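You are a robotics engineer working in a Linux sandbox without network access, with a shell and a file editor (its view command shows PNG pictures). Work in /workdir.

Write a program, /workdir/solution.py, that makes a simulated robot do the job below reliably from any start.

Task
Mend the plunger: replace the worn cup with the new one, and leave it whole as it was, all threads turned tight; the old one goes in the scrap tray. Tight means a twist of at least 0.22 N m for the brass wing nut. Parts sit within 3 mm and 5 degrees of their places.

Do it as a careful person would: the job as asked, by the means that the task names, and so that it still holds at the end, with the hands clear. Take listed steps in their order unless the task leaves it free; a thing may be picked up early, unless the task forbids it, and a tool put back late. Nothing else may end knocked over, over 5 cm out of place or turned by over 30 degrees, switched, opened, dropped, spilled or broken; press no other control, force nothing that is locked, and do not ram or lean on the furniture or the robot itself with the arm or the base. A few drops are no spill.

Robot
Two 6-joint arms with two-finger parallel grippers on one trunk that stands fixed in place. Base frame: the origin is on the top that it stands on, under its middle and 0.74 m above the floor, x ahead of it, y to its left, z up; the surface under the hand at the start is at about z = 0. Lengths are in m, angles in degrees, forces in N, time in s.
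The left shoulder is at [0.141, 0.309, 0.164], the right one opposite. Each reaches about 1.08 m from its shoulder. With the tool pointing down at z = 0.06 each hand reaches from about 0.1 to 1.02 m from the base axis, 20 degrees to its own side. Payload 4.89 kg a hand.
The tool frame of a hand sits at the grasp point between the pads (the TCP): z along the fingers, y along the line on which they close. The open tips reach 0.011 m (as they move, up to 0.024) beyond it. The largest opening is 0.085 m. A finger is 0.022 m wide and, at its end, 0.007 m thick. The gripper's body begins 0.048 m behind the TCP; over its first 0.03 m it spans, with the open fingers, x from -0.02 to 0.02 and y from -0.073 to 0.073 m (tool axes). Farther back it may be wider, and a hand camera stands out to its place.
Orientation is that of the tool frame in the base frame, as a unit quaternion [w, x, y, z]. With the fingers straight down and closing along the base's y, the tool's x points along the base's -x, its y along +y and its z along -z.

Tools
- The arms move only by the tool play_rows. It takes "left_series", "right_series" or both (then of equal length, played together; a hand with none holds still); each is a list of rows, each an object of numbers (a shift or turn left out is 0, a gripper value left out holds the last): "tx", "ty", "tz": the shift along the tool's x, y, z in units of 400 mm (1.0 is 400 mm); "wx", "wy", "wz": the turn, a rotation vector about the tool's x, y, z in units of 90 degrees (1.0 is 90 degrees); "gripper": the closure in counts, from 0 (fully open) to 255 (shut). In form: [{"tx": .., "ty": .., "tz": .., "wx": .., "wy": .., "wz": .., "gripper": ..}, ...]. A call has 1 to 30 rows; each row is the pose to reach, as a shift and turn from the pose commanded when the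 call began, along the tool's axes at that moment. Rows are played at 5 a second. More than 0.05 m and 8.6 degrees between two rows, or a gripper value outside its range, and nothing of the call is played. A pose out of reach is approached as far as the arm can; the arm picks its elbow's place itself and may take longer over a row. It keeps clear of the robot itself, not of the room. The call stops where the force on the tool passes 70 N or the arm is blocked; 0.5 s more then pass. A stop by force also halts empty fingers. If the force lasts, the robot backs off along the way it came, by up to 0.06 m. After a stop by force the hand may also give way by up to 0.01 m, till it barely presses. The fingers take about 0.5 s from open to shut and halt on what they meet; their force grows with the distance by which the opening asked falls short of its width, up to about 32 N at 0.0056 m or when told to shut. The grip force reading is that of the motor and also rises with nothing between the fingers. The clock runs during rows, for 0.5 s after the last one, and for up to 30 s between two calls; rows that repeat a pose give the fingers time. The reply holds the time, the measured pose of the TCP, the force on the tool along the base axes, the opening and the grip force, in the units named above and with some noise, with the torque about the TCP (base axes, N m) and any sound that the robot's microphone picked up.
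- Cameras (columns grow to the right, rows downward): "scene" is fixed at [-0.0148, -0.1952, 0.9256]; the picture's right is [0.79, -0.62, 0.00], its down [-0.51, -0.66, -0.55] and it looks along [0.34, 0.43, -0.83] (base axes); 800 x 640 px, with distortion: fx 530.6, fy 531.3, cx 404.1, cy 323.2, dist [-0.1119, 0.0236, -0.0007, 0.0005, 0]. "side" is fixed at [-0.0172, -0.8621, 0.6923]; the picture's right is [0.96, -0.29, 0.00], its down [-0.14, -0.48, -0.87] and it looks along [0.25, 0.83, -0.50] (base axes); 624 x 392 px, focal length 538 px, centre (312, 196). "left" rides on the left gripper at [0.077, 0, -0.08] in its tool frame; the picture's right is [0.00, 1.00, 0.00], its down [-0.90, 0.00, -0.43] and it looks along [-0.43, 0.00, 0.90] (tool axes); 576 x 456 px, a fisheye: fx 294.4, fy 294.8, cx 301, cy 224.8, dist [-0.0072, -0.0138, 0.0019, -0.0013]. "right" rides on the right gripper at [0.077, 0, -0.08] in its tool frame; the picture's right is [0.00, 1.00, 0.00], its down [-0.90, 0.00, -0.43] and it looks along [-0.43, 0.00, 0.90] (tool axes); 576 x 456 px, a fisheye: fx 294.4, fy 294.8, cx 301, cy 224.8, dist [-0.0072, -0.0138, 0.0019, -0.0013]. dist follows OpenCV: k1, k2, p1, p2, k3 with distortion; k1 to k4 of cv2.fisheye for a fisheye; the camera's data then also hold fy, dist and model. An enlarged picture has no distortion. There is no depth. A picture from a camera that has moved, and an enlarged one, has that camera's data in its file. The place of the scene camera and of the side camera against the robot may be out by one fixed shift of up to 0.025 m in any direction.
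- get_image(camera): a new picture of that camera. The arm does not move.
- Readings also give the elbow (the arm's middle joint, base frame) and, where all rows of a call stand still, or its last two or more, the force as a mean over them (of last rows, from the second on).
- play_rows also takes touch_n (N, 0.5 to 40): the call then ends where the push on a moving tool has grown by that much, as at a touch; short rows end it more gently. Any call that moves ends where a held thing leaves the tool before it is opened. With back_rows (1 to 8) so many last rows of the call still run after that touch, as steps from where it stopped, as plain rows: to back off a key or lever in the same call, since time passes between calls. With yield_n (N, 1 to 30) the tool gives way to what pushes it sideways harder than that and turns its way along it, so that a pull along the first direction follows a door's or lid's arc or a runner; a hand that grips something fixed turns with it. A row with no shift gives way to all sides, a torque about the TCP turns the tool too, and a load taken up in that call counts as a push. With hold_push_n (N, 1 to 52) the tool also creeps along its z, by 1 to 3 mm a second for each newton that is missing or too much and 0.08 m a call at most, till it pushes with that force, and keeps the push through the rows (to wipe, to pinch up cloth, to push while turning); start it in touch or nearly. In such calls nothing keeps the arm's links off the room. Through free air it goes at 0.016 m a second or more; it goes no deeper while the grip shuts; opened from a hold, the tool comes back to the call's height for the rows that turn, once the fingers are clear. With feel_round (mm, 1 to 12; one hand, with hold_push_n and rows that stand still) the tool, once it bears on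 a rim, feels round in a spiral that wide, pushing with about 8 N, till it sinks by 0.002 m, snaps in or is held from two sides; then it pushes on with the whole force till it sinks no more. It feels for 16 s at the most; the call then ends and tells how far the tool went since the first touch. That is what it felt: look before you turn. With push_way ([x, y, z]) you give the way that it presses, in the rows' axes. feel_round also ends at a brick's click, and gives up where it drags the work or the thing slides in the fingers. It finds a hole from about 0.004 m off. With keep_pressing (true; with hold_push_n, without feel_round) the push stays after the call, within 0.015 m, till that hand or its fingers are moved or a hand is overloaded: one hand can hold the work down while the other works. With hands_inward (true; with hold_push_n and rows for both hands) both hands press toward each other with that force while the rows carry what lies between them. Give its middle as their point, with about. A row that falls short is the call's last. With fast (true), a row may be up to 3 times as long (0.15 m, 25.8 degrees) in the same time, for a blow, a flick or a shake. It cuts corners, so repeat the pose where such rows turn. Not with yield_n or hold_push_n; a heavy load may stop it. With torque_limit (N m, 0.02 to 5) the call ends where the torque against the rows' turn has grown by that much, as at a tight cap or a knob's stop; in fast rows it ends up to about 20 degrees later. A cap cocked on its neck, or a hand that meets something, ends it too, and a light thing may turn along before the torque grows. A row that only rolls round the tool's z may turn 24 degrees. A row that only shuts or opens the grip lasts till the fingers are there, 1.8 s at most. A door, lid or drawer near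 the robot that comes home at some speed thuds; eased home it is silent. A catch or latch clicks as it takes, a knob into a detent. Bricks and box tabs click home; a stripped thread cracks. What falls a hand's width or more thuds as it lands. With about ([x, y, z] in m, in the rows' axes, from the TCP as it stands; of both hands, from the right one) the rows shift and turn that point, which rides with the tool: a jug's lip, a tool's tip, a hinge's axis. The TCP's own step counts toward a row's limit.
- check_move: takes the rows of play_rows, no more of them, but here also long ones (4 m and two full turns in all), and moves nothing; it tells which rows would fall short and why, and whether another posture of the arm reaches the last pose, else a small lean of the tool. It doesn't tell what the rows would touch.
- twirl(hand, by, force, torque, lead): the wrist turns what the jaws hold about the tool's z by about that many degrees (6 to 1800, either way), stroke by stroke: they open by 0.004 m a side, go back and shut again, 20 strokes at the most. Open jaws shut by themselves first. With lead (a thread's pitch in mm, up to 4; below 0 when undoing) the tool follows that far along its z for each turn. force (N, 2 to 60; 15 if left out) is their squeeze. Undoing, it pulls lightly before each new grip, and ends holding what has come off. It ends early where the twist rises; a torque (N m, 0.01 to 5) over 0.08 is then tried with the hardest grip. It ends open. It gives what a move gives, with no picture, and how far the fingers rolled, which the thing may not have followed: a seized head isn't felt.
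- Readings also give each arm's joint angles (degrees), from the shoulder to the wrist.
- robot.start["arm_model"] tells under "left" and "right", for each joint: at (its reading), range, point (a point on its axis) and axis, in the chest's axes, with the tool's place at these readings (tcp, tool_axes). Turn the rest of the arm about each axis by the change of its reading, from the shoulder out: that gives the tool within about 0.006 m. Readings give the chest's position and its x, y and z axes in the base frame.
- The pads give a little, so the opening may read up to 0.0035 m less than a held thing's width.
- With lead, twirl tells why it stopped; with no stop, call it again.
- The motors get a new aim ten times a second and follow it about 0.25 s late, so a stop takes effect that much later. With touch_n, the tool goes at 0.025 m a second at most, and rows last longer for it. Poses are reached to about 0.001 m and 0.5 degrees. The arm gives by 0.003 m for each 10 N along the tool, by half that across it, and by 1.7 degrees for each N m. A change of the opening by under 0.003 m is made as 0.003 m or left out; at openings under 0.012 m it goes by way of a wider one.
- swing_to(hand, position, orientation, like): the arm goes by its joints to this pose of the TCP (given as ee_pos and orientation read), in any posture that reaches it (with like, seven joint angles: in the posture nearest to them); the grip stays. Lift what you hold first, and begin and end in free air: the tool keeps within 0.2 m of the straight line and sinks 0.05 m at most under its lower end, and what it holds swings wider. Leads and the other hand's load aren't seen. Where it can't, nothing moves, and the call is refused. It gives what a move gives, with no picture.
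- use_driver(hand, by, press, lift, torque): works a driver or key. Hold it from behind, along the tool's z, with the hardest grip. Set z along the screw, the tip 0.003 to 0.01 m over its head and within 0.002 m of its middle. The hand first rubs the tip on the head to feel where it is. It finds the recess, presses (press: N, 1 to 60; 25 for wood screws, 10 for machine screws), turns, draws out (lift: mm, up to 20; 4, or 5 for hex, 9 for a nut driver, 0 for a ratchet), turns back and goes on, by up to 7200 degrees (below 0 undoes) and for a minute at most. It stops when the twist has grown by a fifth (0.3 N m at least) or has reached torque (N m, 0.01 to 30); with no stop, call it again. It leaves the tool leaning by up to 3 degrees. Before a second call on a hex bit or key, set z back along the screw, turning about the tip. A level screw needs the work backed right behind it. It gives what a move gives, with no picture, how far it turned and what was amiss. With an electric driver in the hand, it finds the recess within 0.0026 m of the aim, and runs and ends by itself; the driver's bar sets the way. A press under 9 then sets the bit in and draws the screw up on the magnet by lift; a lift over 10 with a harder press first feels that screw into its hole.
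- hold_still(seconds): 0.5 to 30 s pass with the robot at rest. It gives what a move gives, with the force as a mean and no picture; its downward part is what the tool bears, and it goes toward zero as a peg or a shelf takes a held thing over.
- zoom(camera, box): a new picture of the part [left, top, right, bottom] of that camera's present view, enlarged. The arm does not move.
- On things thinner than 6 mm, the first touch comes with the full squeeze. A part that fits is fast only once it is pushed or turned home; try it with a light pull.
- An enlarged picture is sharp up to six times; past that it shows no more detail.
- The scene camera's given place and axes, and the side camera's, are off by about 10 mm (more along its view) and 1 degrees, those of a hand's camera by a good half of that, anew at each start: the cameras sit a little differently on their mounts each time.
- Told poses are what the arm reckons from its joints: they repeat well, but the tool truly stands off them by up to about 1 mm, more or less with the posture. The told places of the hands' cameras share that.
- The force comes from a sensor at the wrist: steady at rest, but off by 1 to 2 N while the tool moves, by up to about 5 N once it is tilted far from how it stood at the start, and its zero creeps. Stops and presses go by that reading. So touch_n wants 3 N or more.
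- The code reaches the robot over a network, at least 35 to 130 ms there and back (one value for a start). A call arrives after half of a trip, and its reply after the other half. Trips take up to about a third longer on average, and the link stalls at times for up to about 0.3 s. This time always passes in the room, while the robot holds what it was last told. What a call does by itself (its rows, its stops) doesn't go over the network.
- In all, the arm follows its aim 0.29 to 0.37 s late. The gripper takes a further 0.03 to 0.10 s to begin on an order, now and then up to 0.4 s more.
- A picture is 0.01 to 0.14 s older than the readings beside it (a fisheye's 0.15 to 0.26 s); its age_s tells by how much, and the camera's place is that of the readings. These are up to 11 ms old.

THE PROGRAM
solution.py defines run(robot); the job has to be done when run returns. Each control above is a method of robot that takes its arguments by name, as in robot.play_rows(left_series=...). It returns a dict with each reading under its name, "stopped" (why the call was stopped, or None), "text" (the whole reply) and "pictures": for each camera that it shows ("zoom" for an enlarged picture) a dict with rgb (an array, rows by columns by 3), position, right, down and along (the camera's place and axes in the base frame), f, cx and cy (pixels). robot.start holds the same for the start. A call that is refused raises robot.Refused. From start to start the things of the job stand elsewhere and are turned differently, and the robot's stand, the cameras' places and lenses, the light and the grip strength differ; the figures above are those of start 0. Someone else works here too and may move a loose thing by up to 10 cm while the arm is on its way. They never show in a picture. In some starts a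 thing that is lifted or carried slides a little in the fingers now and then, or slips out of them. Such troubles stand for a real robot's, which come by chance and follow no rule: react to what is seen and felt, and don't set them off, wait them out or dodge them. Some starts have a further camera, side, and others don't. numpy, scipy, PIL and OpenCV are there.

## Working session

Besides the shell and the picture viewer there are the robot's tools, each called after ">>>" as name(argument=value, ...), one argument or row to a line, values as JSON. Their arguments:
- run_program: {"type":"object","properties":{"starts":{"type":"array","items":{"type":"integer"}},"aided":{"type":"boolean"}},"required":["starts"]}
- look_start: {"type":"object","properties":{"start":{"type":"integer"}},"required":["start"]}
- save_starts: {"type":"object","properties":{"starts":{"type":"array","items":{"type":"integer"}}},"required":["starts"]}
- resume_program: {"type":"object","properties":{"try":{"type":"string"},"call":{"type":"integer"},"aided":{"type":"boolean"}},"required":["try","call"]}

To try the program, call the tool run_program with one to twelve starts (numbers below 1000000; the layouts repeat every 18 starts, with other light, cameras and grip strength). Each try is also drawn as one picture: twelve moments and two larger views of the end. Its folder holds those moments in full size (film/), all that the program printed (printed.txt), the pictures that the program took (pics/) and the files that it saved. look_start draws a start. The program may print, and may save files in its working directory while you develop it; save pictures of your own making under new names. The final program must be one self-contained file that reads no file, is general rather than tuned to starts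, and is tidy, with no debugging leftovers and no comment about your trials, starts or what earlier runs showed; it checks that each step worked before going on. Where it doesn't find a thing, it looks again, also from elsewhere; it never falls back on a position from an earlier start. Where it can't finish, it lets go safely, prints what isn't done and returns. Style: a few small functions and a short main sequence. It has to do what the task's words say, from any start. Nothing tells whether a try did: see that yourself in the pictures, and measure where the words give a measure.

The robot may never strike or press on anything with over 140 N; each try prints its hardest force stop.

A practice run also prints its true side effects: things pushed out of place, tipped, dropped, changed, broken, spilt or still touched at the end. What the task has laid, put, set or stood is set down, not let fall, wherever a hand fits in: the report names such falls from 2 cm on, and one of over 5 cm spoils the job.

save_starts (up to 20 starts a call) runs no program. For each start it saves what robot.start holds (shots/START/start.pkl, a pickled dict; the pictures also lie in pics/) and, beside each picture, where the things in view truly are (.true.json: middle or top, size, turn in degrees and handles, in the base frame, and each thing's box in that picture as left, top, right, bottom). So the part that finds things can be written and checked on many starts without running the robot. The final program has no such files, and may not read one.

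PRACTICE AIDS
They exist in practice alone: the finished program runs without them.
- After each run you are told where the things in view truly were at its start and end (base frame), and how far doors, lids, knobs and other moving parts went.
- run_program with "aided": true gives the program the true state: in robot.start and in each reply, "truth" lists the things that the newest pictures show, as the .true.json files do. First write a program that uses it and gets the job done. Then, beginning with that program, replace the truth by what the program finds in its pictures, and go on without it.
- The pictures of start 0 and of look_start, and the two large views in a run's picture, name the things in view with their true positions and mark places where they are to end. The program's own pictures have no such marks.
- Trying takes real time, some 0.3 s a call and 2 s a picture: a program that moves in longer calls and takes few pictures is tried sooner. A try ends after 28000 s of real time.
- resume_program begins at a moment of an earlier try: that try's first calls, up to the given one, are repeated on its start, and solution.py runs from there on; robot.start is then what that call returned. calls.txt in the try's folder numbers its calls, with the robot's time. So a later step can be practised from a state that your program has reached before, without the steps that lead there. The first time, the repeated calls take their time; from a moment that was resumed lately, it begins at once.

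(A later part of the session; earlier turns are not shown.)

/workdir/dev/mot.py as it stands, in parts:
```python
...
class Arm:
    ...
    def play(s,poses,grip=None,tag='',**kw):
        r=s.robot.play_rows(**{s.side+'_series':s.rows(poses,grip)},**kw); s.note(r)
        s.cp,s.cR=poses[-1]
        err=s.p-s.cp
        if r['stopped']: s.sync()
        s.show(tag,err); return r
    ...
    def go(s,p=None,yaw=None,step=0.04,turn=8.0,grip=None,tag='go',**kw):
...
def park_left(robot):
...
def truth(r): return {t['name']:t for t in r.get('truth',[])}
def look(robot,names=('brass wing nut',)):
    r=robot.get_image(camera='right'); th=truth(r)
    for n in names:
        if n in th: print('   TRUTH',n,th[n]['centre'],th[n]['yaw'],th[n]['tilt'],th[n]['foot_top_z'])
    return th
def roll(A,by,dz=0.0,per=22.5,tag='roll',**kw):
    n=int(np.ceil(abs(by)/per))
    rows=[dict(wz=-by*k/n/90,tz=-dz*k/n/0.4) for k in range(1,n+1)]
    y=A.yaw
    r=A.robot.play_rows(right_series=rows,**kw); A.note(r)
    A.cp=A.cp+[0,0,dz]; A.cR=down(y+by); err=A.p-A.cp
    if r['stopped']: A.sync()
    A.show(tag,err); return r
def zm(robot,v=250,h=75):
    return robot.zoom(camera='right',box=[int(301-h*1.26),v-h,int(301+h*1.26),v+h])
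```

View /tmp/m.png

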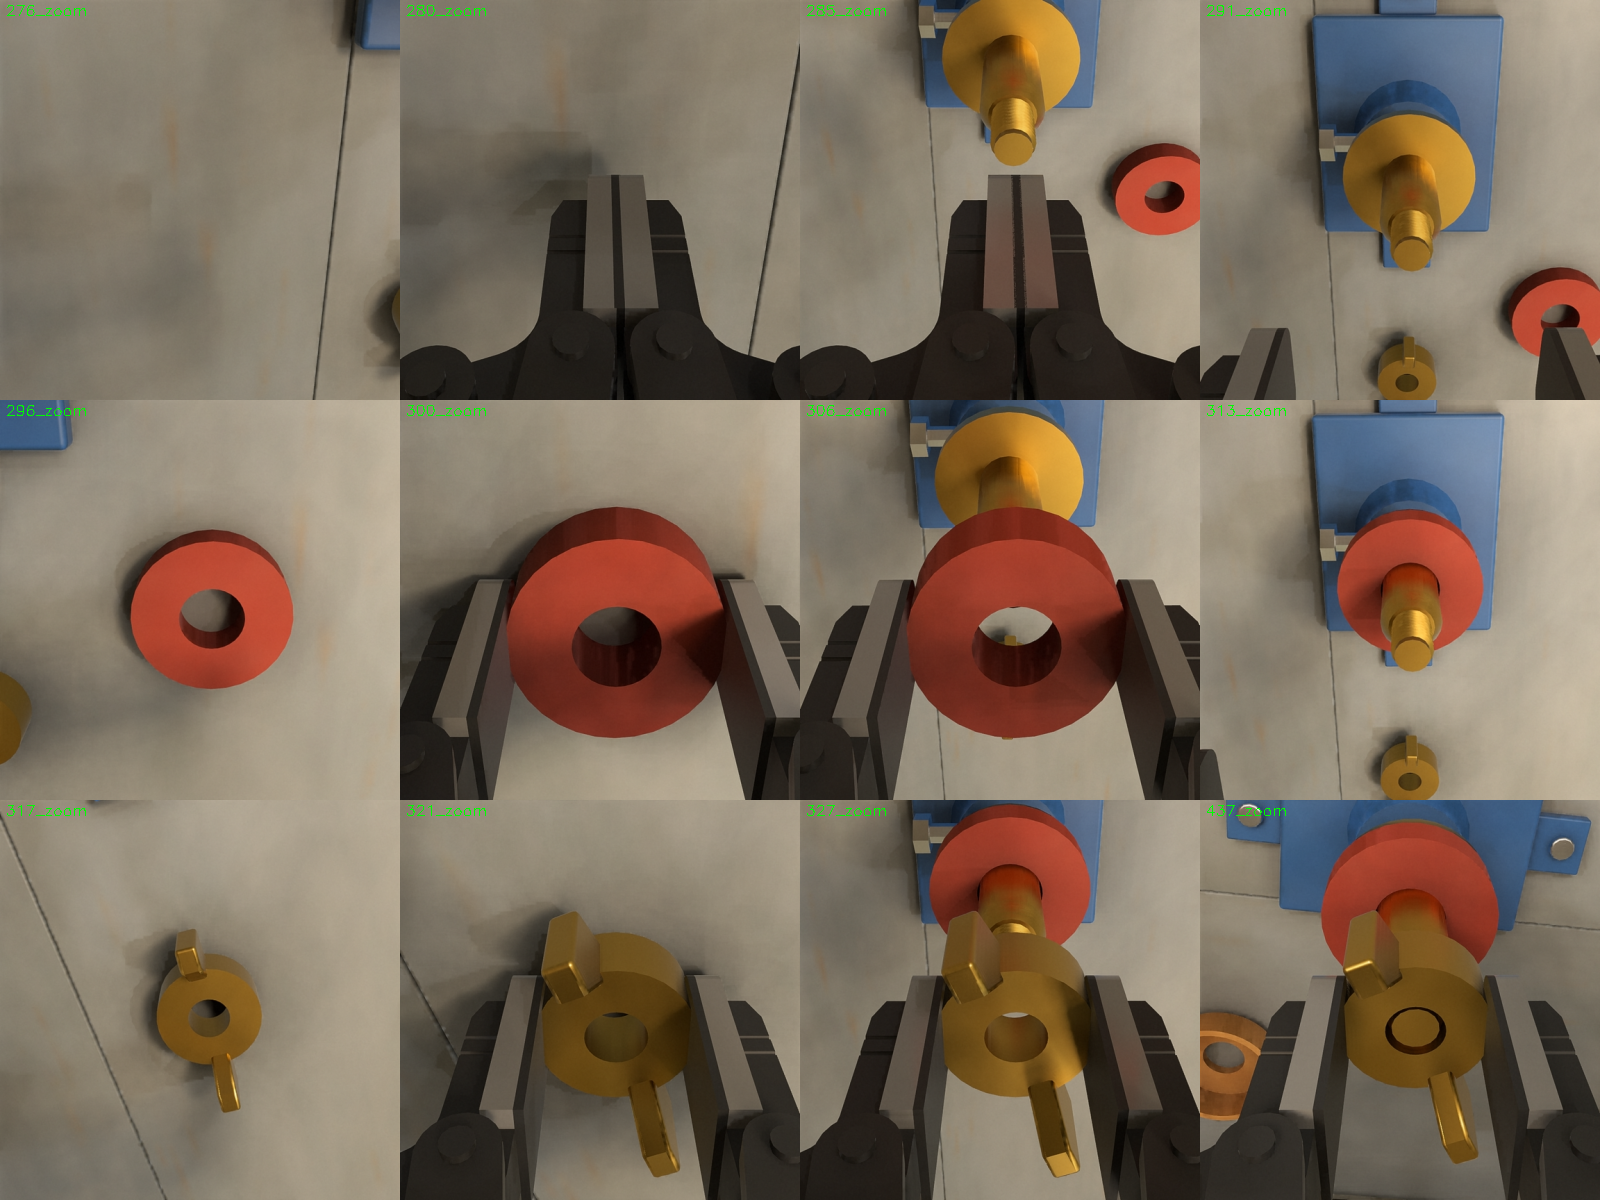

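```bash
cd /workdir
cat dev/mot.py > solution.py; cat >> solution.py <<'EOF'
def stop(A): A.play([(A.cp,A.cR)],tag='wait')
def run(robot):
    th=truth(robot.start); P=np.array(th['brass wing nut']['centre'][:2]); C=np.array(th['new cup']['centre'][:2])
    park_left(robot)
    A=Arm(robot,'right')
    A.go([*A.cp[:2],0.38],step=0.05)
    A.go([0.18,0.08,0.38],180,step=0.05); stop(A); look(robot)
    A.go([0.20,0.14,0.33],270,step=0.05); stop(A); look(robot)
    A.go([*P,0.21],292,step=0.05); stop(A); look(robot); zm(robot,205,60)
    A.go([*P,0.15]); stop(A); zm(robot,255,70)
    roll(A,-90); stop(A); zm(robot,255,70)
    roll(A,-90); stop(A); zm(robot,255,70)
    A.go([*P,0.21]); stop(A); look(robot); zm(robot,205,60)
    A.go([*C,0.21],150,step=0.05); A.go([*C,0.16]); stop(A); look(robot,['new cup']); zm(robot,165,50)
EOF
```

```text
(no output)
```

>>> run_program(
  starts=[19,21,23,24,27,29,31,32,34,35,40,54],
  aided=true,
)

```text
start 19: the program ran to its end; ended at 32 s after 31 calls; force stops 0; side effects: none; picture: runs/007_start19/film.png
truly, at the start (base frame, m): new cup middle [0.134, 0.266, 0.009], turned -151.0 degrees; brass follower middle [0.17, 0.15, 0.084], turned -90.0 degrees; red valve ring middle [0.17, 0.15, 0.104], turned -90.0 degrees; brass wing nut middle [0.17, 0.15, 0.123], turned -90.0 degrees; worn cup middle [0.17, 0.15, 0.075], turned -90.0 degrees; scrap top [0.16, -0.065, 0.004], turned -90.0 degrees; leaflet middle [0.407, 0.396, 0.133], turned -109.0 degrees
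truly, at the end (base frame, m): new cup middle [0.134, 0.266, 0.009], turned -151.0 degrees; brass follower middle [0.17, 0.15, 0.084], turned -90.0 degrees; red valve ring middle [0.17, 0.15, 0.104], turned -90.0 degrees; brass wing nut middle [0.17, 0.15, 0.123], turned -90.0 degrees; worn cup middle [0.17, 0.15, 0.075], turned -90.0 degrees; scrap top [0.16, -0.065, 0.004], turned -90.0 degrees; leaflet middle [0.407, 0.396, 0.133], turned -109.0 degrees; scrap tray middle [0.16, -0.065, 0.015], turned -90.0 degrees
0.17, 0.15, 0.123] -90.0 0 [0.11, 0.136]
[19.0] right go p=[0.1698 0.1505 0.1504] err=[-0.2  0.5  0.4] yaw=291.9 z=[-0.0039 -0.0022] F=[0.3 0.1 1.3] T=[0.   0.04 0.02] w=0.0851 gf=0.1 j1,7=[ 65.7 -46.2] stop=None
     ['head pan, tilt: [4.7, 68.9]']
[19.9] right wait p=[0.1697 0.1505 0.1506] err=[-0.3  0.5  0.6] yaw=291.9 z=[-0.0028 -0.0005] F=[0.4 0.1 1.4] T=[0.   0.06 0.02] w=0.0851 gf=0.0 j1,7=[ 65.7 -46.2] stop=None
     ['head pan, tilt: [4.7, 68.9]']
[21.6] right roll p=[0.1697 0.1505 0.1504] err=[-0.3  0.5  0.4] yaw=202.0 z=[-0.0004  0.002 ] F=[0.1 0.1 1.1] T=[0.   0.02 0.01] w=0.0851 gf=0.0 j1,7=[65.7 43.7] stop=None
     ['head pan, tilt: [4.7, 68.9]']
[22.5] right wait p=[0.1697 0.1505 0.1504] err=[-0.3  0.5  0.4] yaw=202.1 z=[-0.0004  0.002 ] F=[ 0.1 -0.1  1.1] T=[0.02 0.02 0.01] w=0.0851 gf=0.1 j1,7=[65.7 43.6] stop=None
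     ['head pan, tilt: [4.7, 68.9]']
[24.2] right roll p=[0.1699 0.1505 0.1502] err=[-0.1  0.5  0.2] yaw=112.0 z=[ 0.0005 -0.0028] F=[-0.1  0.4  1.3] T=[-0.04 -0.01  0.01] w=0.0851 gf=0.0 j1,7=[ 65.8 133.7] stop=None
     ['head pan, tilt: [4.7, 68.9]']
[25.1] right wait p=[0.1698 0.1505 0.1503] err=[-0.2  0.5  0.3] yaw=112.2 z=[ 0.0017 -0.0011] F=[0.  0.3 1.3] T=[-0.04  0.    0.01] w=0.0851 gf=0.0 j1,7=[ 65.8 133.6] stop=None
     ['head pan, tilt: [4.7, 68.9]']
[26.4] right go p=[0.1698 0.1505 0.2107] err=[-0.2  0.5  0.7] yaw=112.2 z=[0.0011 0.0017] F=[-0.2  0.2  0.1] T=[-0.04 -0.02  0.01] w=0.0851 gf=0.1 j1,7=[ 65.8 133.6] stop=None
     ['head pan, tilt: [4.7, 68.9]']
[27.3] right wait p=[0.1698 0.1505 0.2106] err=[-0.2  0.5  0.6] yaw=112.2 z=[ 0.0017 -0.0011] F=[-0.1  0.5  0.2] T=[-0.06 -0.01  0.01] w=0.0851 gf=0.1 j1,7=[ 65.8 133.6] stop=None
     ['head pan, tilt: [4.7, 68.9]']
   TRUTH brass wing nut [0.17, 0.15, 0.123] -90.0 0 [0.11, 0.136]
[29.3] right go p=[0.134  0.2656 0.2109] err=[ 0.  -0.4  0.9] yaw=149.9 z=[ 0.0048 -0.0054] F=[0.7 0.3 0.9] T=[-0.04  0.09  0.  ] w=0.0851 gf=0.0 j1,7=[ 72.8 102.8] stop=None
     ['head pan, tilt: [4.7, 68.9]']
[30.4] right go p=[0.1337 0.2658 0.1604] err=[-0.3 -0.2  0.4] yaw=149.9 z=[ 0.0019 -0.0005] F=[0.2 0.2 0.8] T=[-0.02  0.04  0.  ] w=0.0851 gf=0.0 j1,7=[ 72.7 102.8] stop=None
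     ['head pan, tilt: [4.7, 68.9]']
[31.4] right wait p=[0.1339 0.2659 0.1607] err=[-0.1 -0.1  0.7] yaw=149.9 z=[0.0025 0.0014] F=[-0.1  0.   1. ] T=[0. 0. 0.] w=0.0851 gf=0.1 j1,7=[ 72.7 102.8] stop=None
     ['head pan, tilt: [4.7, 68.9]']
   TRUTH new cup [0.134, 0.266, 0.009] -151.0 0 [0.0, 0.017]

start 21: the program ran to its end; ended at 32 s after 31 calls; force stops 0; side effects: none; picture: runs/007_start21/film.png
truly, at the start (base frame, m): new cup middle [0.198, 0.303, 0.009], turned 95.0 degrees; brass follower middle [0.27, 0.05, 0.084], turned -90.0 degrees; red valve ring middle [0.27, 0.05, 0.104], turned -90.0 degrees; brass wing nut middle [0.27, 0.05, 0.123], turned -90.0 degrees; worn cup middle [0.27, 0.05, 0.075], turned -90.0 degrees; scrap top [0.26, -0.165, 0.004], turned -90.0 degrees; leaflet middle [0.51, 0.286, 0.133], turned -84.0 degrees; scrap tray middle [0.26, -0.165, 0.015], turned -90.0 degrees
truly, at the end (base frame, m): new cup middle [0.198, 0.303, 0.009], turned 95.0 degrees; brass follower middle [0.27, 0.05, 0.084], turned -90.0 degrees; red valve ring middle [0.27, 0.05, 0.104], turned -90.0 degrees; brass wing nut middle [0.27, 0.05, 0.123], turned -90.0 degrees; worn cup middle [0.27, 0.05, 0.075], turned -90.0 degrees; scrap top [0.26, -0.165, 0.004], turned -90.0 degrees; leaflet middle [0.51, 0.286, 0.133], turned -84.0 degrees
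 0.136]
[16.9] right go p=[0.2695 0.0497 0.2101] err=[-0.5 -0.3  0.1] yaw=292.0 z=[-0.0011 -0.0017] F=[0.2 0.  1.1] T=[ 0.    0.04 -0.03] w=0.0851 gf=0.0 j1,7=[ 50.9 -61.1] stop=None
[17.8] right wait p=[0.2693 0.0498 0.21  ] err=[-0.7 -0.2  0. ] yaw=291.9 z=[ 0.0011 -0.0056] F=[-0.1 -0.1  1. ] T=[ 0.01  0.01 -0.04] w=0.0851 gf=0.1 j1,7=[ 51. -61.] stop=None
   TRUTH brass wing nut [0.27, 0.05, 0.123] -90.0 0 [0.11, 0.136]
[19.1] right go p=[0.2695 0.05   0.1496] err=[-0.5  0.  -0.4] yaw=292.0 z=[0.0028 0.0005] F=[ 0.  -0.5  1.1] T=[ 0.07  0.   -0.02] w=0.0851 gf=0.2 j1,7=[ 50.9 -61.1] stop=None
[20.0] right wait p=[0.2694 0.0498 0.1497] err=[-0.6 -0.2 -0.3] yaw=291.9 z=[0.0028 0.0005] F=[ 0.  -0.3  0.8] T=[ 0.03  0.01 -0.01] w=0.0851 gf=0.1 j1,7=[ 50.9 -61.1] stop=None
[21.6] right roll p=[0.2695 0.0498 0.1497] err=[-0.5 -0.2 -0.3] yaw=202.3 z=[ 0.0031 -0.0055] F=[ 0.3 -0.3  0.5] T=[ 0.04  0.04 -0.01] w=0.0851 gf=0.1 j1,7=[51.  28.8] stop=None
[22.5] right wait p=[0.2695 0.0498 0.1497] err=[-0.5 -0.2 -0.3] yaw=202.4 z=[ 0.0031 -0.0055] F=[ 0.2 -0.3  0.9] T=[ 0.04  0.03 -0.02] w=0.0851 gf=0.2 j1,7=[51.  28.6] stop=None
[24.1] right roll p=[0.2696 0.05   0.1497] err=[-0.4  0.  -0.3] yaw=111.8 z=[ 0.0005 -0.0028] F=[ 0.3 -0.7  0.5] T=[ 0.1   0.06 -0.01] w=0.0851 gf=0.0 j1,7=[ 50.9 119.1] stop=None
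[25.0] right wait p=[0.2695 0.05   0.1496] err=[-0.5  0.  -0.4] yaw=112.0 z=[ 0.0005 -0.0028] F=[ 0.2 -0.7  0.7] T=[ 0.1   0.05 -0.02] w=0.0851 gf=0.0 j1,7=[ 50.9 119. ] stop=None
[26.2] right go p=[0.2695 0.0497 0.2104] err=[-0.5 -0.3  0.4] yaw=112.0 z=[ 0.0017 -0.0011] F=[ 0.  -0.5  0.1] T=[ 0.06  0.01 -0.02] w=0.0851 gf=0.2 j1,7=[ 50.9 119. ] stop=None
[27.1] right wait p=[0.2695 0.0498 0.2102] err=[-0.5 -0.2  0.2] yaw=112.0 z=[ 0.0005 -0.0028] F=[ 0.1 -0.5  0. ] T=[ 0.07  0.04 -0.02] w=0.0851 gf=0.0 j1,7=[ 50.9 119. ] stop=None
   TRUTH brass wing nut [0.27, 0.05, 0.123] -90.0 0 [0.11, 0.136]
[29.4] right go p=[0.1971 0.3025 0.2095] err=[-0.9 -0.5 -0.5] yaw=150.2 z=[-0.0019  0.0005] F=[ 0.1 -0.5  0.5] T=[ 0.06  0.01 -0.02] w=0.0851 gf=0.1 j1,7=[68.7 98.6] stop=None
[30.5] right go p=[0.1976 0.3022 0.1598] err=[-0.4 -0.8 -0.2] yaw=150.2 z=[-0.0005 -0.0019] F=[ 0.2 -0.5  0.8] T=[ 0.07  0.05 -0.01] w=0.0851 gf=0.0 j1,7=[68.7 98.5] stop=None
[31.4] right wait p=[0.1974 0.3024 0.1601] err=[-0.6 -0.6  0.1] yaw=150.2 z=[0. 0.] F=[ 0.  -0.4  0.7] T=[ 0.06  0.02 -0.03] w=0.0851 gf=0.2 j1,7=[68.7 98.5] stop=None
   TRUTH new cup [0.198, 0.303, 0.009] 95.0 0 [0.0, 0.017]

start 23: the program ran to its end; ended at 34 s after 31 calls; force stops 0; side effects: none; picture: runs/007_start23/film.png
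truly, at the start (base frame, m): new cup middle [0.232, 0.116, 0.009], turned -163.0 degrees; brass follower middle [0.12, 0.05, 0.084], turned -90.0 degrees; red valve ring middle [0.12, 0.05, 0.104], turned -90.0 degrees; brass wing nut middle [0.12, 0.05, 0.123], turned -90.0 degrees; worn cup middle [0.12, 0.05, 0.075], turned -90.0 degrees; scrap top [0.11, -0.165, 0.004], turned -90.0 degrees; leaflet middle [0.385, 0.15, 0.133], turned -88.0 degrees
truly, at the end (base frame, m): new cup middle [0.232, 0.116, 0.009], turned -163.0 degrees; brass follower middle [0.12, 0.05, 0.084], turned -90.0 degrees; red valve ring middle [0.12, 0.05, 0.104], turned -90.0 degrees; brass wing nut middle [0.12, 0.05, 0.123], turned -90.0 degrees; worn cup middle [0.12, 0.05, 0.075], turned -90.0 degrees; scrap top [0.11, -0.165, 0.004], turned -90.0 degrees; leaflet middle [0.385, 0.15, 0.133], turned -88.0 degrees; scrap tray middle [0.11, -0.165, 0.015], turned -90.0 degrees
 0 [0.11, 0.136]
[18.3] right go p=[0.1205 0.0497 0.2095] err=[ 0.5 -0.3 -0.5] yaw=292.0 z=[ 0.0005 -0.0028] F=[ 0.  -0.3  0. ] T=[0.04 0.01 0.04] w=0.0853 gf=0.0 j1,7=[ 66.3 -45.7] stop=None
[19.3] right wait p=[0.1205 0.0496 0.2095] err=[ 0.5 -0.4 -0.5] yaw=291.9 z=[ 0.0005 -0.0028] F=[ 0.  -0.1  0.2] T=[0.01 0.   0.06] w=0.0853 gf=0.0 j1,7=[ 66.3 -45.7] stop=None
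   TRUTH brass wing nut [0.12, 0.05, 0.123] -90.0 0 [0.11, 0.136]
[20.8] right go p=[0.1206 0.0496 0.1496] err=[ 0.6 -0.4 -0.4] yaw=291.9 z=[ 0.0011 -0.0056] F=[-0.1 -0.1  0. ] T=[ 0.01 -0.01  0.02] w=0.0853 gf=0.0 j1,7=[ 66.3 -45.7] stop=None
[21.8] right wait p=[0.1206 0.0496 0.1498] err=[ 0.6 -0.4 -0.2] yaw=291.9 z=[ 0.0022 -0.0039] F=[ 0.  -0.1  0.2] T=[0.02 0.01 0.02] w=0.0853 gf=0.0 j1,7=[ 66.3 -45.7] stop=None
[23.5] right roll p=[0.1206 0.0496 0.1497] err=[ 0.6 -0.4 -0.3] yaw=202.1 z=[-0.0012 -0.0043] F=[-0.1  0.   0.2] T=[-0.01  0.    0.03] w=0.0853 gf=0.0 j1,7=[66.2 44.1] stop=None
[24.5] right wait p=[0.1206 0.0496 0.1497] err=[ 0.6 -0.4 -0.3] yaw=202.3 z=[-0.0016 -0.0023] F=[ 0.  -0.1  0.2] T=[0.01 0.01 0.02] w=0.0853 gf=0.1 j1,7=[66.2 43.9] stop=None
[26.4] right roll p=[0.1207 0.0495 0.1494] err=[ 0.7 -0.5 -0.6] yaw=112.2 z=[-0.0039 -0.0022] F=[ 0.  -0.2  0.4] T=[0.01 0.01 0.01] w=0.0853 gf=0.0 j1,7=[ 66.1 134. ] stop=None
[27.4] right wait p=[0.1207 0.0496 0.1494] err=[ 0.7 -0.4 -0.6] yaw=112.2 z=[-0.0039 -0.0022] F=[ 0.  -0.1  0.4] T=[0.01 0.   0.01] w=0.0853 gf=0.1 j1,7=[ 66.1 134. ] stop=None
[28.7] right go p=[0.1208 0.0496 0.2096] err=[ 0.8 -0.4 -0.4] yaw=112.2 z=[-0.0044  0.0006] F=[-0.3 -0.1 -0.2] T=[ 0.01 -0.04  0.  ] w=0.0853 gf=0.0 j1,7=[ 66.1 134. ] stop=None
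[29.7] right wait p=[0.1208 0.0496 0.2094] err=[ 0.8 -0.4 -0.6] yaw=112.2 z=[-0.0039 -0.0022] F=[-0.3 -0.1 -0.2] T=[ 0.   -0.04 -0.01] w=0.0853 gf=0.0 j1,7=[ 66.1 134. ] stop=None
   TRUTH brass wing nut [0.12, 0.05, 0.123] -90.0 0 [0.11, 0.136]
[31.8] right go p=[0.2328 0.1152 0.2095] err=[ 0.8 -0.8 -0.5] yaw=150.1 z=[-0.0019  0.0005] F=[-0.4 -0.5  0. ] T=[ 0.05 -0.07  0.  ] w=0.0853 gf=0.1 j1,7=[58.3 88.3] stop=None
[33.0] right go p=[0.2325 0.1155 0.1601] err=[ 0.5 -0.5  0.1] yaw=150.0 z=[0. 0.] F=[-0.1  0.   0.4] T=[ 0.01 -0.02  0.04] w=0.0853 gf=0.1 j1,7=[58.3 88.4] stop=None
[34.0] right wait p=[0.2325 0.1156 0.1603] err=[ 0.5 -0.4  0.3] yaw=150.0 z=[0.0005 0.0019] F=[-0.2 -0.4  0.4] T=[ 0.05 -0.04  0.04] w=0.0853 gf=0.1 j1,7=[58.3 88.4] stop=None
   TRUTH new cup [0.232, 0.116, 0.009] -163.0 0 [0.0, 0.017]

start 24: the program ran to its end; ended at 32 s after 31 calls; force stops 0; side effects: none; picture: runs/007_start24/film.png
truly, at the start (base frame, m): new cup middle [0.122, 0.29, 0.009], turned -164.0 degrees; brass follower middle [0.12, 0.1, 0.084], turned -90.0 degrees; red valve ring middle [0.12, 0.1, 0.104], turned -90.0 degrees; brass wing nut middle [0.12, 0.1, 0.123], turned -90.0 degrees; worn cup middle [0.12, 0.1, 0.075], turned -90.0 degrees; scrap top [0.11, -0.115, 0.004], turned -90.0 degrees
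truly, at the end (base frame, m): new cup middle [0.122, 0.29, 0.009], turned -164.0 degrees; brass follower middle [0.12, 0.1, 0.084], turned -90.0 degrees; red valve ring middle [0.12, 0.1, 0.104], turned -90.0 degrees; brass wing nut middle [0.12, 0.1, 0.123], turned -90.0 degrees; worn cup middle [0.12, 0.1, 0.075], turned -90.0 degrees; scrap top [0.11, -0.115, 0.004], turned -90.0 degrees; leaflet middle [0.375, 0.175, 0.133], turned -81.0 degrees; scrap tray middle [0.11, -0.115, 0.015], turned -90.0 degrees
0.12, 0.1, 0.123] -90.0 0 [0.11, 0.136]
[18.7] right go p=[0.1202 0.1001 0.1496] err=[ 0.2  0.1 -0.4] yaw=291.8 z=[-0.0039 -0.0022] F=[0.3 0.1 0.3] T=[0.   0.04 0.02] w=0.0852 gf=0.1 j1,7=[ 68.5 -43.3] stop=None
     ['head pan, tilt: [25.4, 64.1]']
[19.6] right wait p=[0.1202 0.1001 0.1495] err=[ 0.2  0.1 -0.5] yaw=291.8 z=[-0.0017  0.0011] F=[0.3 0.  0.3] T=[0.01 0.04 0.02] w=0.0852 gf=0.0 j1,7=[ 68.5 -43.3] stop=None
     ['head pan, tilt: [25.4, 64.1]']
[21.3] right roll p=[0.1202 0.1001 0.1494] err=[ 0.2  0.1 -0.6] yaw=201.8 z=[0.0039 0.0008] F=[ 0.2 -0.1  0.6] T=[0.02 0.04 0.01] w=0.0852 gf=0.0 j1,7=[68.6 46.9] stop=None
     ['head pan, tilt: [25.4, 64.1]']
[22.3] right wait p=[0.1201 0.1001 0.1494] err=[ 0.1  0.1 -0.6] yaw=201.9 z=[0.0039 0.0008] F=[ 0.4 -0.3  0.5] T=[0.05 0.06 0.01] w=0.0852 gf=0.0 j1,7=[68.6 46.7] stop=None
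     ['head pan, tilt: [25.4, 64.1]']
[24.0] right roll p=[0.1202 0.1001 0.1493] err=[ 0.2  0.1 -0.7] yaw=111.9 z=[-0.0005  0.0028] F=[ 0.1 -0.5  0.3] T=[0.09 0.01 0.02] w=0.0852 gf=0.0 j1,7=[ 68.5 136.6] stop=None
     ['head pan, tilt: [25.4, 64.1]']
[25.0] right wait p=[0.1201 0.1001 0.1492] err=[ 0.1  0.1 -0.8] yaw=112.0 z=[0. 0.] F=[-0.1 -0.7  0.3] T=[ 0.12 -0.02  0.02] w=0.0852 gf=0.0 j1,7=[ 68.6 136.6] stop=None
     ['head pan, tilt: [25.4, 64.1]']
[26.3] right go p=[0.1203 0.1001 0.2096] err=[ 0.3  0.1 -0.4] yaw=112.0 z=[-0.0005  0.0028] F=[-0.2 -0.4 -0.2] T=[ 0.06 -0.02 -0.01] w=0.0852 gf=0.1 j1,7=[ 68.6 136.6] stop=None
     ['head pan, tilt: [25.4, 64.1]']
[27.2] right wait p=[0.1203 0.1001 0.2094] err=[ 0.3  0.1 -0.6] yaw=112.0 z=[0. 0.] F=[ 0.  -0.4 -0.1] T=[ 0.07  0.01 -0.01] w=0.0852 gf=0.1 j1,7=[ 68.6 136.6] stop=None
     ['head pan, tilt: [25.4, 64.1]']
   TRUTH brass wing nut [0.12, 0.1, 0.123] -90.0 0 [0.11, 0.136]
[29.2] right go p=[0.1221 0.2906 0.2092] err=[ 0.1  0.6 -0.8] yaw=150.0 z=[-0.003  -0.0033] F=[ 0.1 -0.7 -0.2] T=[0.12 0.01 0.01] w=0.0852 gf=0.1 j1,7=[ 74.2 104.2] stop=None
     ['head pan, tilt: [25.4, 64.1]']
[30.4] right go p=[0.1224 0.2903 0.1592] err=[ 0.4  0.3 -0.8] yaw=149.9 z=[-0.0025 -0.0014] F=[-0.2 -0.6  0.2] T=[ 0.1  -0.04  0.01] w=0.0852 gf=0.1 j1,7=[ 74.1 104.2] stop=None
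     ['head pan, tilt: [25.4, 64.1]']
[31.4] right wait p=[0.1223 0.2903 0.1592] err=[ 0.3  0.3 -0.8] yaw=149.9 z=[-0.0019  0.0005] F=[ 0.  -0.6  0.3] T=[0.1  0.   0.02] w=0.0852 gf=0.1 j1,7=[ 74.1 104.2] stop=None
     ['head pan, tilt: [25.4, 64.1]']
   TRUTH new cup [0.122, 0.29, 0.009] -164.0 0 [0.0, 0.017]

start 27: the program ran to its end; ended at 31 s after 31 calls; force stops 0; side effects: none; picture: runs/007_start27/film.png
truly, at the start (base frame, m): new cup middle [0.023, 0.124, 0.009], turned -143.0 degrees; brass follower middle [0.22, 0.1, 0.084], turned -90.0 degrees; red valve ring middle [0.22, 0.1, 0.104], turned -90.0 degrees; brass wing nut middle [0.22, 0.1, 0.123], turned -90.0 degrees; worn cup middle [0.22, 0.1, 0.075], turned -90.0 degrees; scrap top [0.21, -0.115, 0.004], turned -90.0 degrees; leaflet middle [0.464, 0.262, 0.133], turned -92.0 degrees
truly, at the end (base frame, m): new cup middle [0.023, 0.124, 0.009], turned -143.0 degrees; brass follower middle [0.22, 0.1, 0.084], turned -90.0 degrees; red valve ring middle [0.22, 0.1, 0.104], turned -90.0 degrees; brass wing nut middle [0.22, 0.1, 0.123], turned -90.0 degrees; worn cup middle [0.22, 0.1, 0.075], turned -90.0 degrees; scrap top [0.21, -0.115, 0.004], turned -90.0 degrees; scrap tray middle [0.21, -0.115, 0.015], turned -90.0 degrees

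[16.7] right go p=[0.2197 0.0998 0.21  ] err=[-0.3 -0.2  0. ] yaw=292.0 z=[-0.0011 -0.0017] F=[-0.5  0.  -0.2] T=[ 0.   -0.05  0.02] w=0.0851 gf=0.0 j1,7=[ 58.7 -53.3] stop=None
[17.5] right wait p=[0.2195 0.1    0.2101] err=[-0.5  0.   0.1] yaw=292.0 z=[-0.0011 -0.0017] F=[-0.1  0.  -0.3] T=[ 0.   -0.01  0.02] w=0.0851 gf=0.0 j1,7=[ 58.7 -53.3] stop=None
   TRUTH brass wing nut [0.22, 0.1, 0.123] -90.0 0 [0.11, 0.136]
[18.8] right go p=[0.2194 0.0999 0.1499] err=[-0.6 -0.1 -0.1] yaw=292.0 z=[-0.0011 -0.0017] F=[0.4 0.1 0. ] T=[-0.01  0.05  0.01] w=0.0851 gf=0.0 j1,7=[ 58.7 -53.3] stop=None
[19.7] right wait p=[0.2196 0.1002 0.1499] err=[-0.4  0.2 -0.1] yaw=292.0 z=[-0.0011 -0.0017] F=[ 0.2  0.  -0.2] T=[0.   0.03 0.01] w=0.0851 gf=0.1 j1,7=[ 58.7 -53.3] stop=None
[21.5] right roll p=[0.2196 0.1002 0.1498] err=[-0.4  0.2 -0.2] yaw=201.8 z=[-0.0035 -0.0027] F=[-0.3 -0.3  0.2] T=[ 0.05 -0.02  0.01] w=0.0851 gf=0.0 j1,7=[58.7 36.9] stop=None
[22.3] right wait p=[0.2196 0.1002 0.1498] err=[-0.4  0.2 -0.2] yaw=202.0 z=[-0.0035 -0.0027] F=[-0.2 -0.3  0.4] T=[ 0.04 -0.02  0.01] w=0.0851 gf=0.0 j1,7=[58.7 36.6] stop=None
[23.9] right roll p=[0.2196 0.1002 0.1497] err=[-0.4  0.2 -0.3] yaw=111.9 z=[-0.0056 -0.0011] F=[0.  0.  0.2] T=[0.   0.02 0.01] w=0.0851 gf=0.2 j1,7=[ 58.6 126.7] stop=None
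[24.8] right wait p=[0.2196 0.1002 0.1497] err=[-0.4  0.2 -0.3] yaw=112.2 z=[-0.0056 -0.0011] F=[-0.1  0.1  0.4] T=[-0.01  0.    0.01] w=0.0851 gf=0.2 j1,7=[ 58.6 126.4] stop=None
[26.0] right go p=[0.2195 0.0998 0.21  ] err=[-0.5 -0.2  0. ] yaw=112.2 z=[-0.0044  0.0006] F=[ 0.  -0.1 -0.4] T=[0.02 0.01 0.  ] w=0.0851 gf=0.1 j1,7=[ 58.6 126.4] stop=None
[26.9] right wait p=[0.2196 0.1    0.2098] err=[-0.4  0.  -0.2] yaw=112.2 z=[-0.0056 -0.0011] F=[-0.1 -0.1 -0.5] T=[ 0.01 -0.02  0.  ] w=0.0851 gf=0.1 j1,7=[ 58.6 126.4] stop=None
   TRUTH brass wing nut [0.22, 0.1, 0.123] -90.0 0 [0.11, 0.136]
[29.0] right go p=[0.0227 0.1235 0.2097] err=[-0.3 -0.5 -0.3] yaw=150.1 z=[ 0.0014 -0.0024] F=[ 0.5 -0.1 -0.1] T=[0.01 0.07 0.  ] w=0.0851 gf=0.0 j1,7=[ 79.7 109.6] stop=None
[30.0] right go p=[0.0226 0.1237 0.1603] err=[-0.4 -0.3  0.3] yaw=150.0 z=[-0.0035 -0.0053] F=[-0.3  0.2 -0.1] T=[-0.02 -0.03  0.01] w=0.0851 gf=0.1 j1,7=[ 79.7 109.6] stop=None
[30.9] right wait p=[0.0226 0.1237 0.1598] err=[-0.4 -0.3 -0.2] yaw=150.0 z=[-0.001  -0.0039] F=[-0.3  0.  -0.1] T=[ 0.01 -0.03  0.01] w=0.0851 gf=0.0 j1,7=[ 79.7 109.6] stop=None
   TRUTH new cup [0.023, 0.124, 0.009] -143.0 0 [0.0, 0.017]

start 29: the program ran to its end; ended at 32 s after 31 calls; force stops 0; side effects: none; picture: runs/007_start29/film.png
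truly, at the start (base frame, m): new cup middle [0.133, 0.091, 0.009], turned -32.0 degrees; brass follower middle [0.27, 0.05, 0.084], turned -90.0 degrees; red valve ring middle [0.27, 0.05, 0.104], turned -90.0 degrees; brass wing nut middle [0.27, 0.05, 0.123], turned -90.0 degrees; worn cup middle [0.27, 0.05, 0.075], turned -90.0 degrees; scrap top [0.26, -0.165, 0.004], turned -90.0 degrees; leaflet middle [0.509, 0.184, 0.133], turned -89.0 degrees; scrap tray middle [0.26, -0.165, 0.015], turned -90.0 degrees
truly, at the end (base frame, m): new cup middle [0.133, 0.091, 0.009], turned -32.0 degrees; brass follower middle [0.27, 0.05, 0.084], turned -90.0 degrees; red valve ring middle [0.27, 0.05, 0.104], turned -90.0 degrees; brass wing nut middle [0.27, 0.05, 0.123], turned -90.0 degrees; worn cup middle [0.27, 0.05, 0.075], turned -90.0 degrees; scrap top [0.26, -0.165, 0.004], turned -90.0 degrees; scrap tray middle [0.26, -0.165, 0.015], turned -90.0 degrees; leaflet middle [0.509, 0.184, 0.133], turned -89.0 degrees
.136]
[17.8] right go p=[0.2706 0.0496 0.2099] err=[ 0.6 -0.4 -0.1] yaw=292.2 z=[-0.0017  0.0011] F=[ 1.6  0.7 -0.5] T=[-0.12  0.22 -0.01] w=0.0853 gf=0.1 j1,7=[ 50.7 -61.5] stop=None
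[18.6] right wait p=[0.2704 0.0499 0.21  ] err=[ 0.4 -0.1  0. ] yaw=292.0 z=[ 0.0017 -0.0011] F=[ 1.4  0.6 -0.5] T=[-0.1   0.21  0.  ] w=0.0853 gf=0.0 j1,7=[ 50.8 -61.2] stop=None
   TRUTH brass wing nut [0.27, 0.05, 0.123] -90.0 0 [0.11, 0.136]
[19.9] right go p=[0.2704 0.0499 0.1501] err=[ 0.4 -0.1  0.1] yaw=292.0 z=[ 0.0017 -0.0011] F=[ 0.6  0.7 -0.4] T=[-0.13  0.11  0.  ] w=0.0853 gf=0.0 j1,7=[ 50.8 -61.3] stop=None
[20.7] right wait p=[0.2703 0.0497 0.1501] err=[ 0.3 -0.3  0.1] yaw=292.0 z=[ 0.0017 -0.0011] F=[ 0.6  0.6 -0.4] T=[-0.11  0.1  -0.01] w=0.0853 gf=0.1 j1,7=[ 50.8 -61.3] stop=None
[22.3] right roll p=[0.2703 0.0497 0.1501] err=[ 0.3 -0.3  0.1] yaw=201.8 z=[ 0.0004 -0.002 ] F=[ 1.1  0.5 -0.2] T=[-0.07  0.17  0.02] w=0.0853 gf=0.1 j1,7=[50.8 29. ] stop=None
[23.2] right wait p=[0.2703 0.0497 0.1501] err=[ 0.3 -0.3  0.1] yaw=202.1 z=[ 0.0004 -0.002 ] F=[ 1.1  0.2 -0.4] T=[-0.03  0.16  0.01] w=0.0853 gf=0.0 j1,7=[50.8 28.7] stop=None
[24.8] right roll p=[0.2703 0.0498 0.15  ] err=[ 0.3 -0.2  0. ] yaw=111.9 z=[-0.0039 -0.0022] F=[ 0.3  0.5 -0.3] T=[-0.07  0.04  0.  ] w=0.0853 gf=0.0 j1,7=[ 50.8 118.8] stop=None
[25.7] right wait p=[0.2703 0.0498 0.15  ] err=[ 0.3 -0.2  0. ] yaw=112.2 z=[-0.0039 -0.0022] F=[ 0.4  0.4 -0.4] T=[-0.06  0.05  0.  ] w=0.0853 gf=0.1 j1,7=[ 50.8 118.5] stop=None
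[26.8] right go p=[0.2699 0.0496 0.2102] err=[-0.1 -0.4  0.2] yaw=112.2 z=[-0.0028 -0.0005] F=[ 0.3  0.7 -1.8] T=[-0.12  0.05 -0.01] w=0.0853 gf=0.0 j1,7=[ 50.8 118.5] stop=None
[27.7] right wait p=[0.27   0.0496 0.21  ] err=[ 0.  -0.4  0. ] yaw=112.2 z=[-0.0039 -0.0022] F=[ 0.1  0.6 -1.6] T=[-0.11  0.03  0.  ] w=0.0853 gf=0.0 j1,7=[ 50.8 118.5] stop=None
   TRUTH brass wing nut [0.27, 0.05, 0.123] -90.0 0 [0.11, 0.136]
[29.7] right go p=[0.1327 0.091  0.2101] err=[-0.3  0.   0.1] yaw=150.0 z=[ 0.0019 -0.0005] F=[ 0.8  0.7 -0.7] T=[-0.09  0.11 -0.01] w=0.0853 gf=0.0 j1,7=[66.9 97. ] stop=None
[30.7] right go p=[0.1325 0.0908 0.1599] err=[-0.5 -0.2 -0.1] yaw=149.8 z=[0. 0.] F=[0.3 1.3 0.1] T=[-0.21  0.04 -0.01] w=0.0853 gf=0.2 j1,7=[66.8 97. ] stop=None
[31.6] right wait p=[0.1325 0.0908 0.1603] err=[-0.5 -0.2  0.3] yaw=149.8 z=[0.0005 0.0019] F=[0.3 1.2 0. ] T=[-0.19  0.04 -0.01] w=0.0853 gf=0.0 j1,7=[66.8 97. ] stop=None
   TRUTH new cup [0.133, 0.091, 0.009] -32.0 0 [0.0, 0.017]

start 31: the program ran to its end; ended at 31 s after 31 calls; force stops 0; side effects: none; picture: runs/007_start31/film.png
truly, at the start (base frame, m): new cup middle [0.238, 0.326, 0.009], turned -16.0 degrees; brass follower middle [0.27, 0.1, 0.084], turned -90.0 degrees; red valve ring middle [0.27, 0.1, 0.104], turned -90.0 degrees; brass wing nut middle [0.27, 0.1, 0.123], turned -90.0 degrees; worn cup middle [0.27, 0.1, 0.075], turned -90.0 degrees; scrap top [0.26, -0.115, 0.004], turned -90.0 degrees; leaflet middle [0.53, 0.215, 0.133], turned -93.0 degrees; scrap tray middle [0.26, -0.115, 0.015], turned -90.0 degrees
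truly, at the end (base frame, m): new cup middle [0.238, 0.326, 0.009], turned -16.0 degrees; brass follower middle [0.27, 0.1, 0.084], turned -90.0 degrees; red valve ring middle [0.27, 0.1, 0.104], turned -90.0 degrees; brass wing nut middle [0.27, 0.1, 0.123], turned -90.0 degrees; worn cup middle [0.27, 0.1, 0.075], turned -90.0 degrees; scrap top [0.26, -0.115, 0.004], turned -90.0 degrees; leaflet middle [0.53, 0.215, 0.133], turned -93.0 degrees
7, 0.1, 0.123] -90.0 0 [0.11, 0.136]
[16.2] right go p=[0.2696 0.1006 0.2106] err=[-0.4  0.6  0.6] yaw=291.9 z=[-0.0017  0.0011] F=[-0.1 -0.2 -0.2] T=[ 0.02 -0.01  0.01] w=0.0852 gf=0.0 j1,7=[ 54.2 -57.7] stop=None
[17.1] right wait p=[0.2699 0.1    0.2105] err=[-0.1  0.   0.5] yaw=291.8 z=[-0.0005  0.0028] F=[ 0.  -0.1  0. ] T=[0.   0.01 0.01] w=0.0852 gf=0.1 j1,7=[ 54.2 -57.6] stop=None
   TRUTH brass wing nut [0.27, 0.1, 0.123] -90.0 0 [0.11, 0.136]
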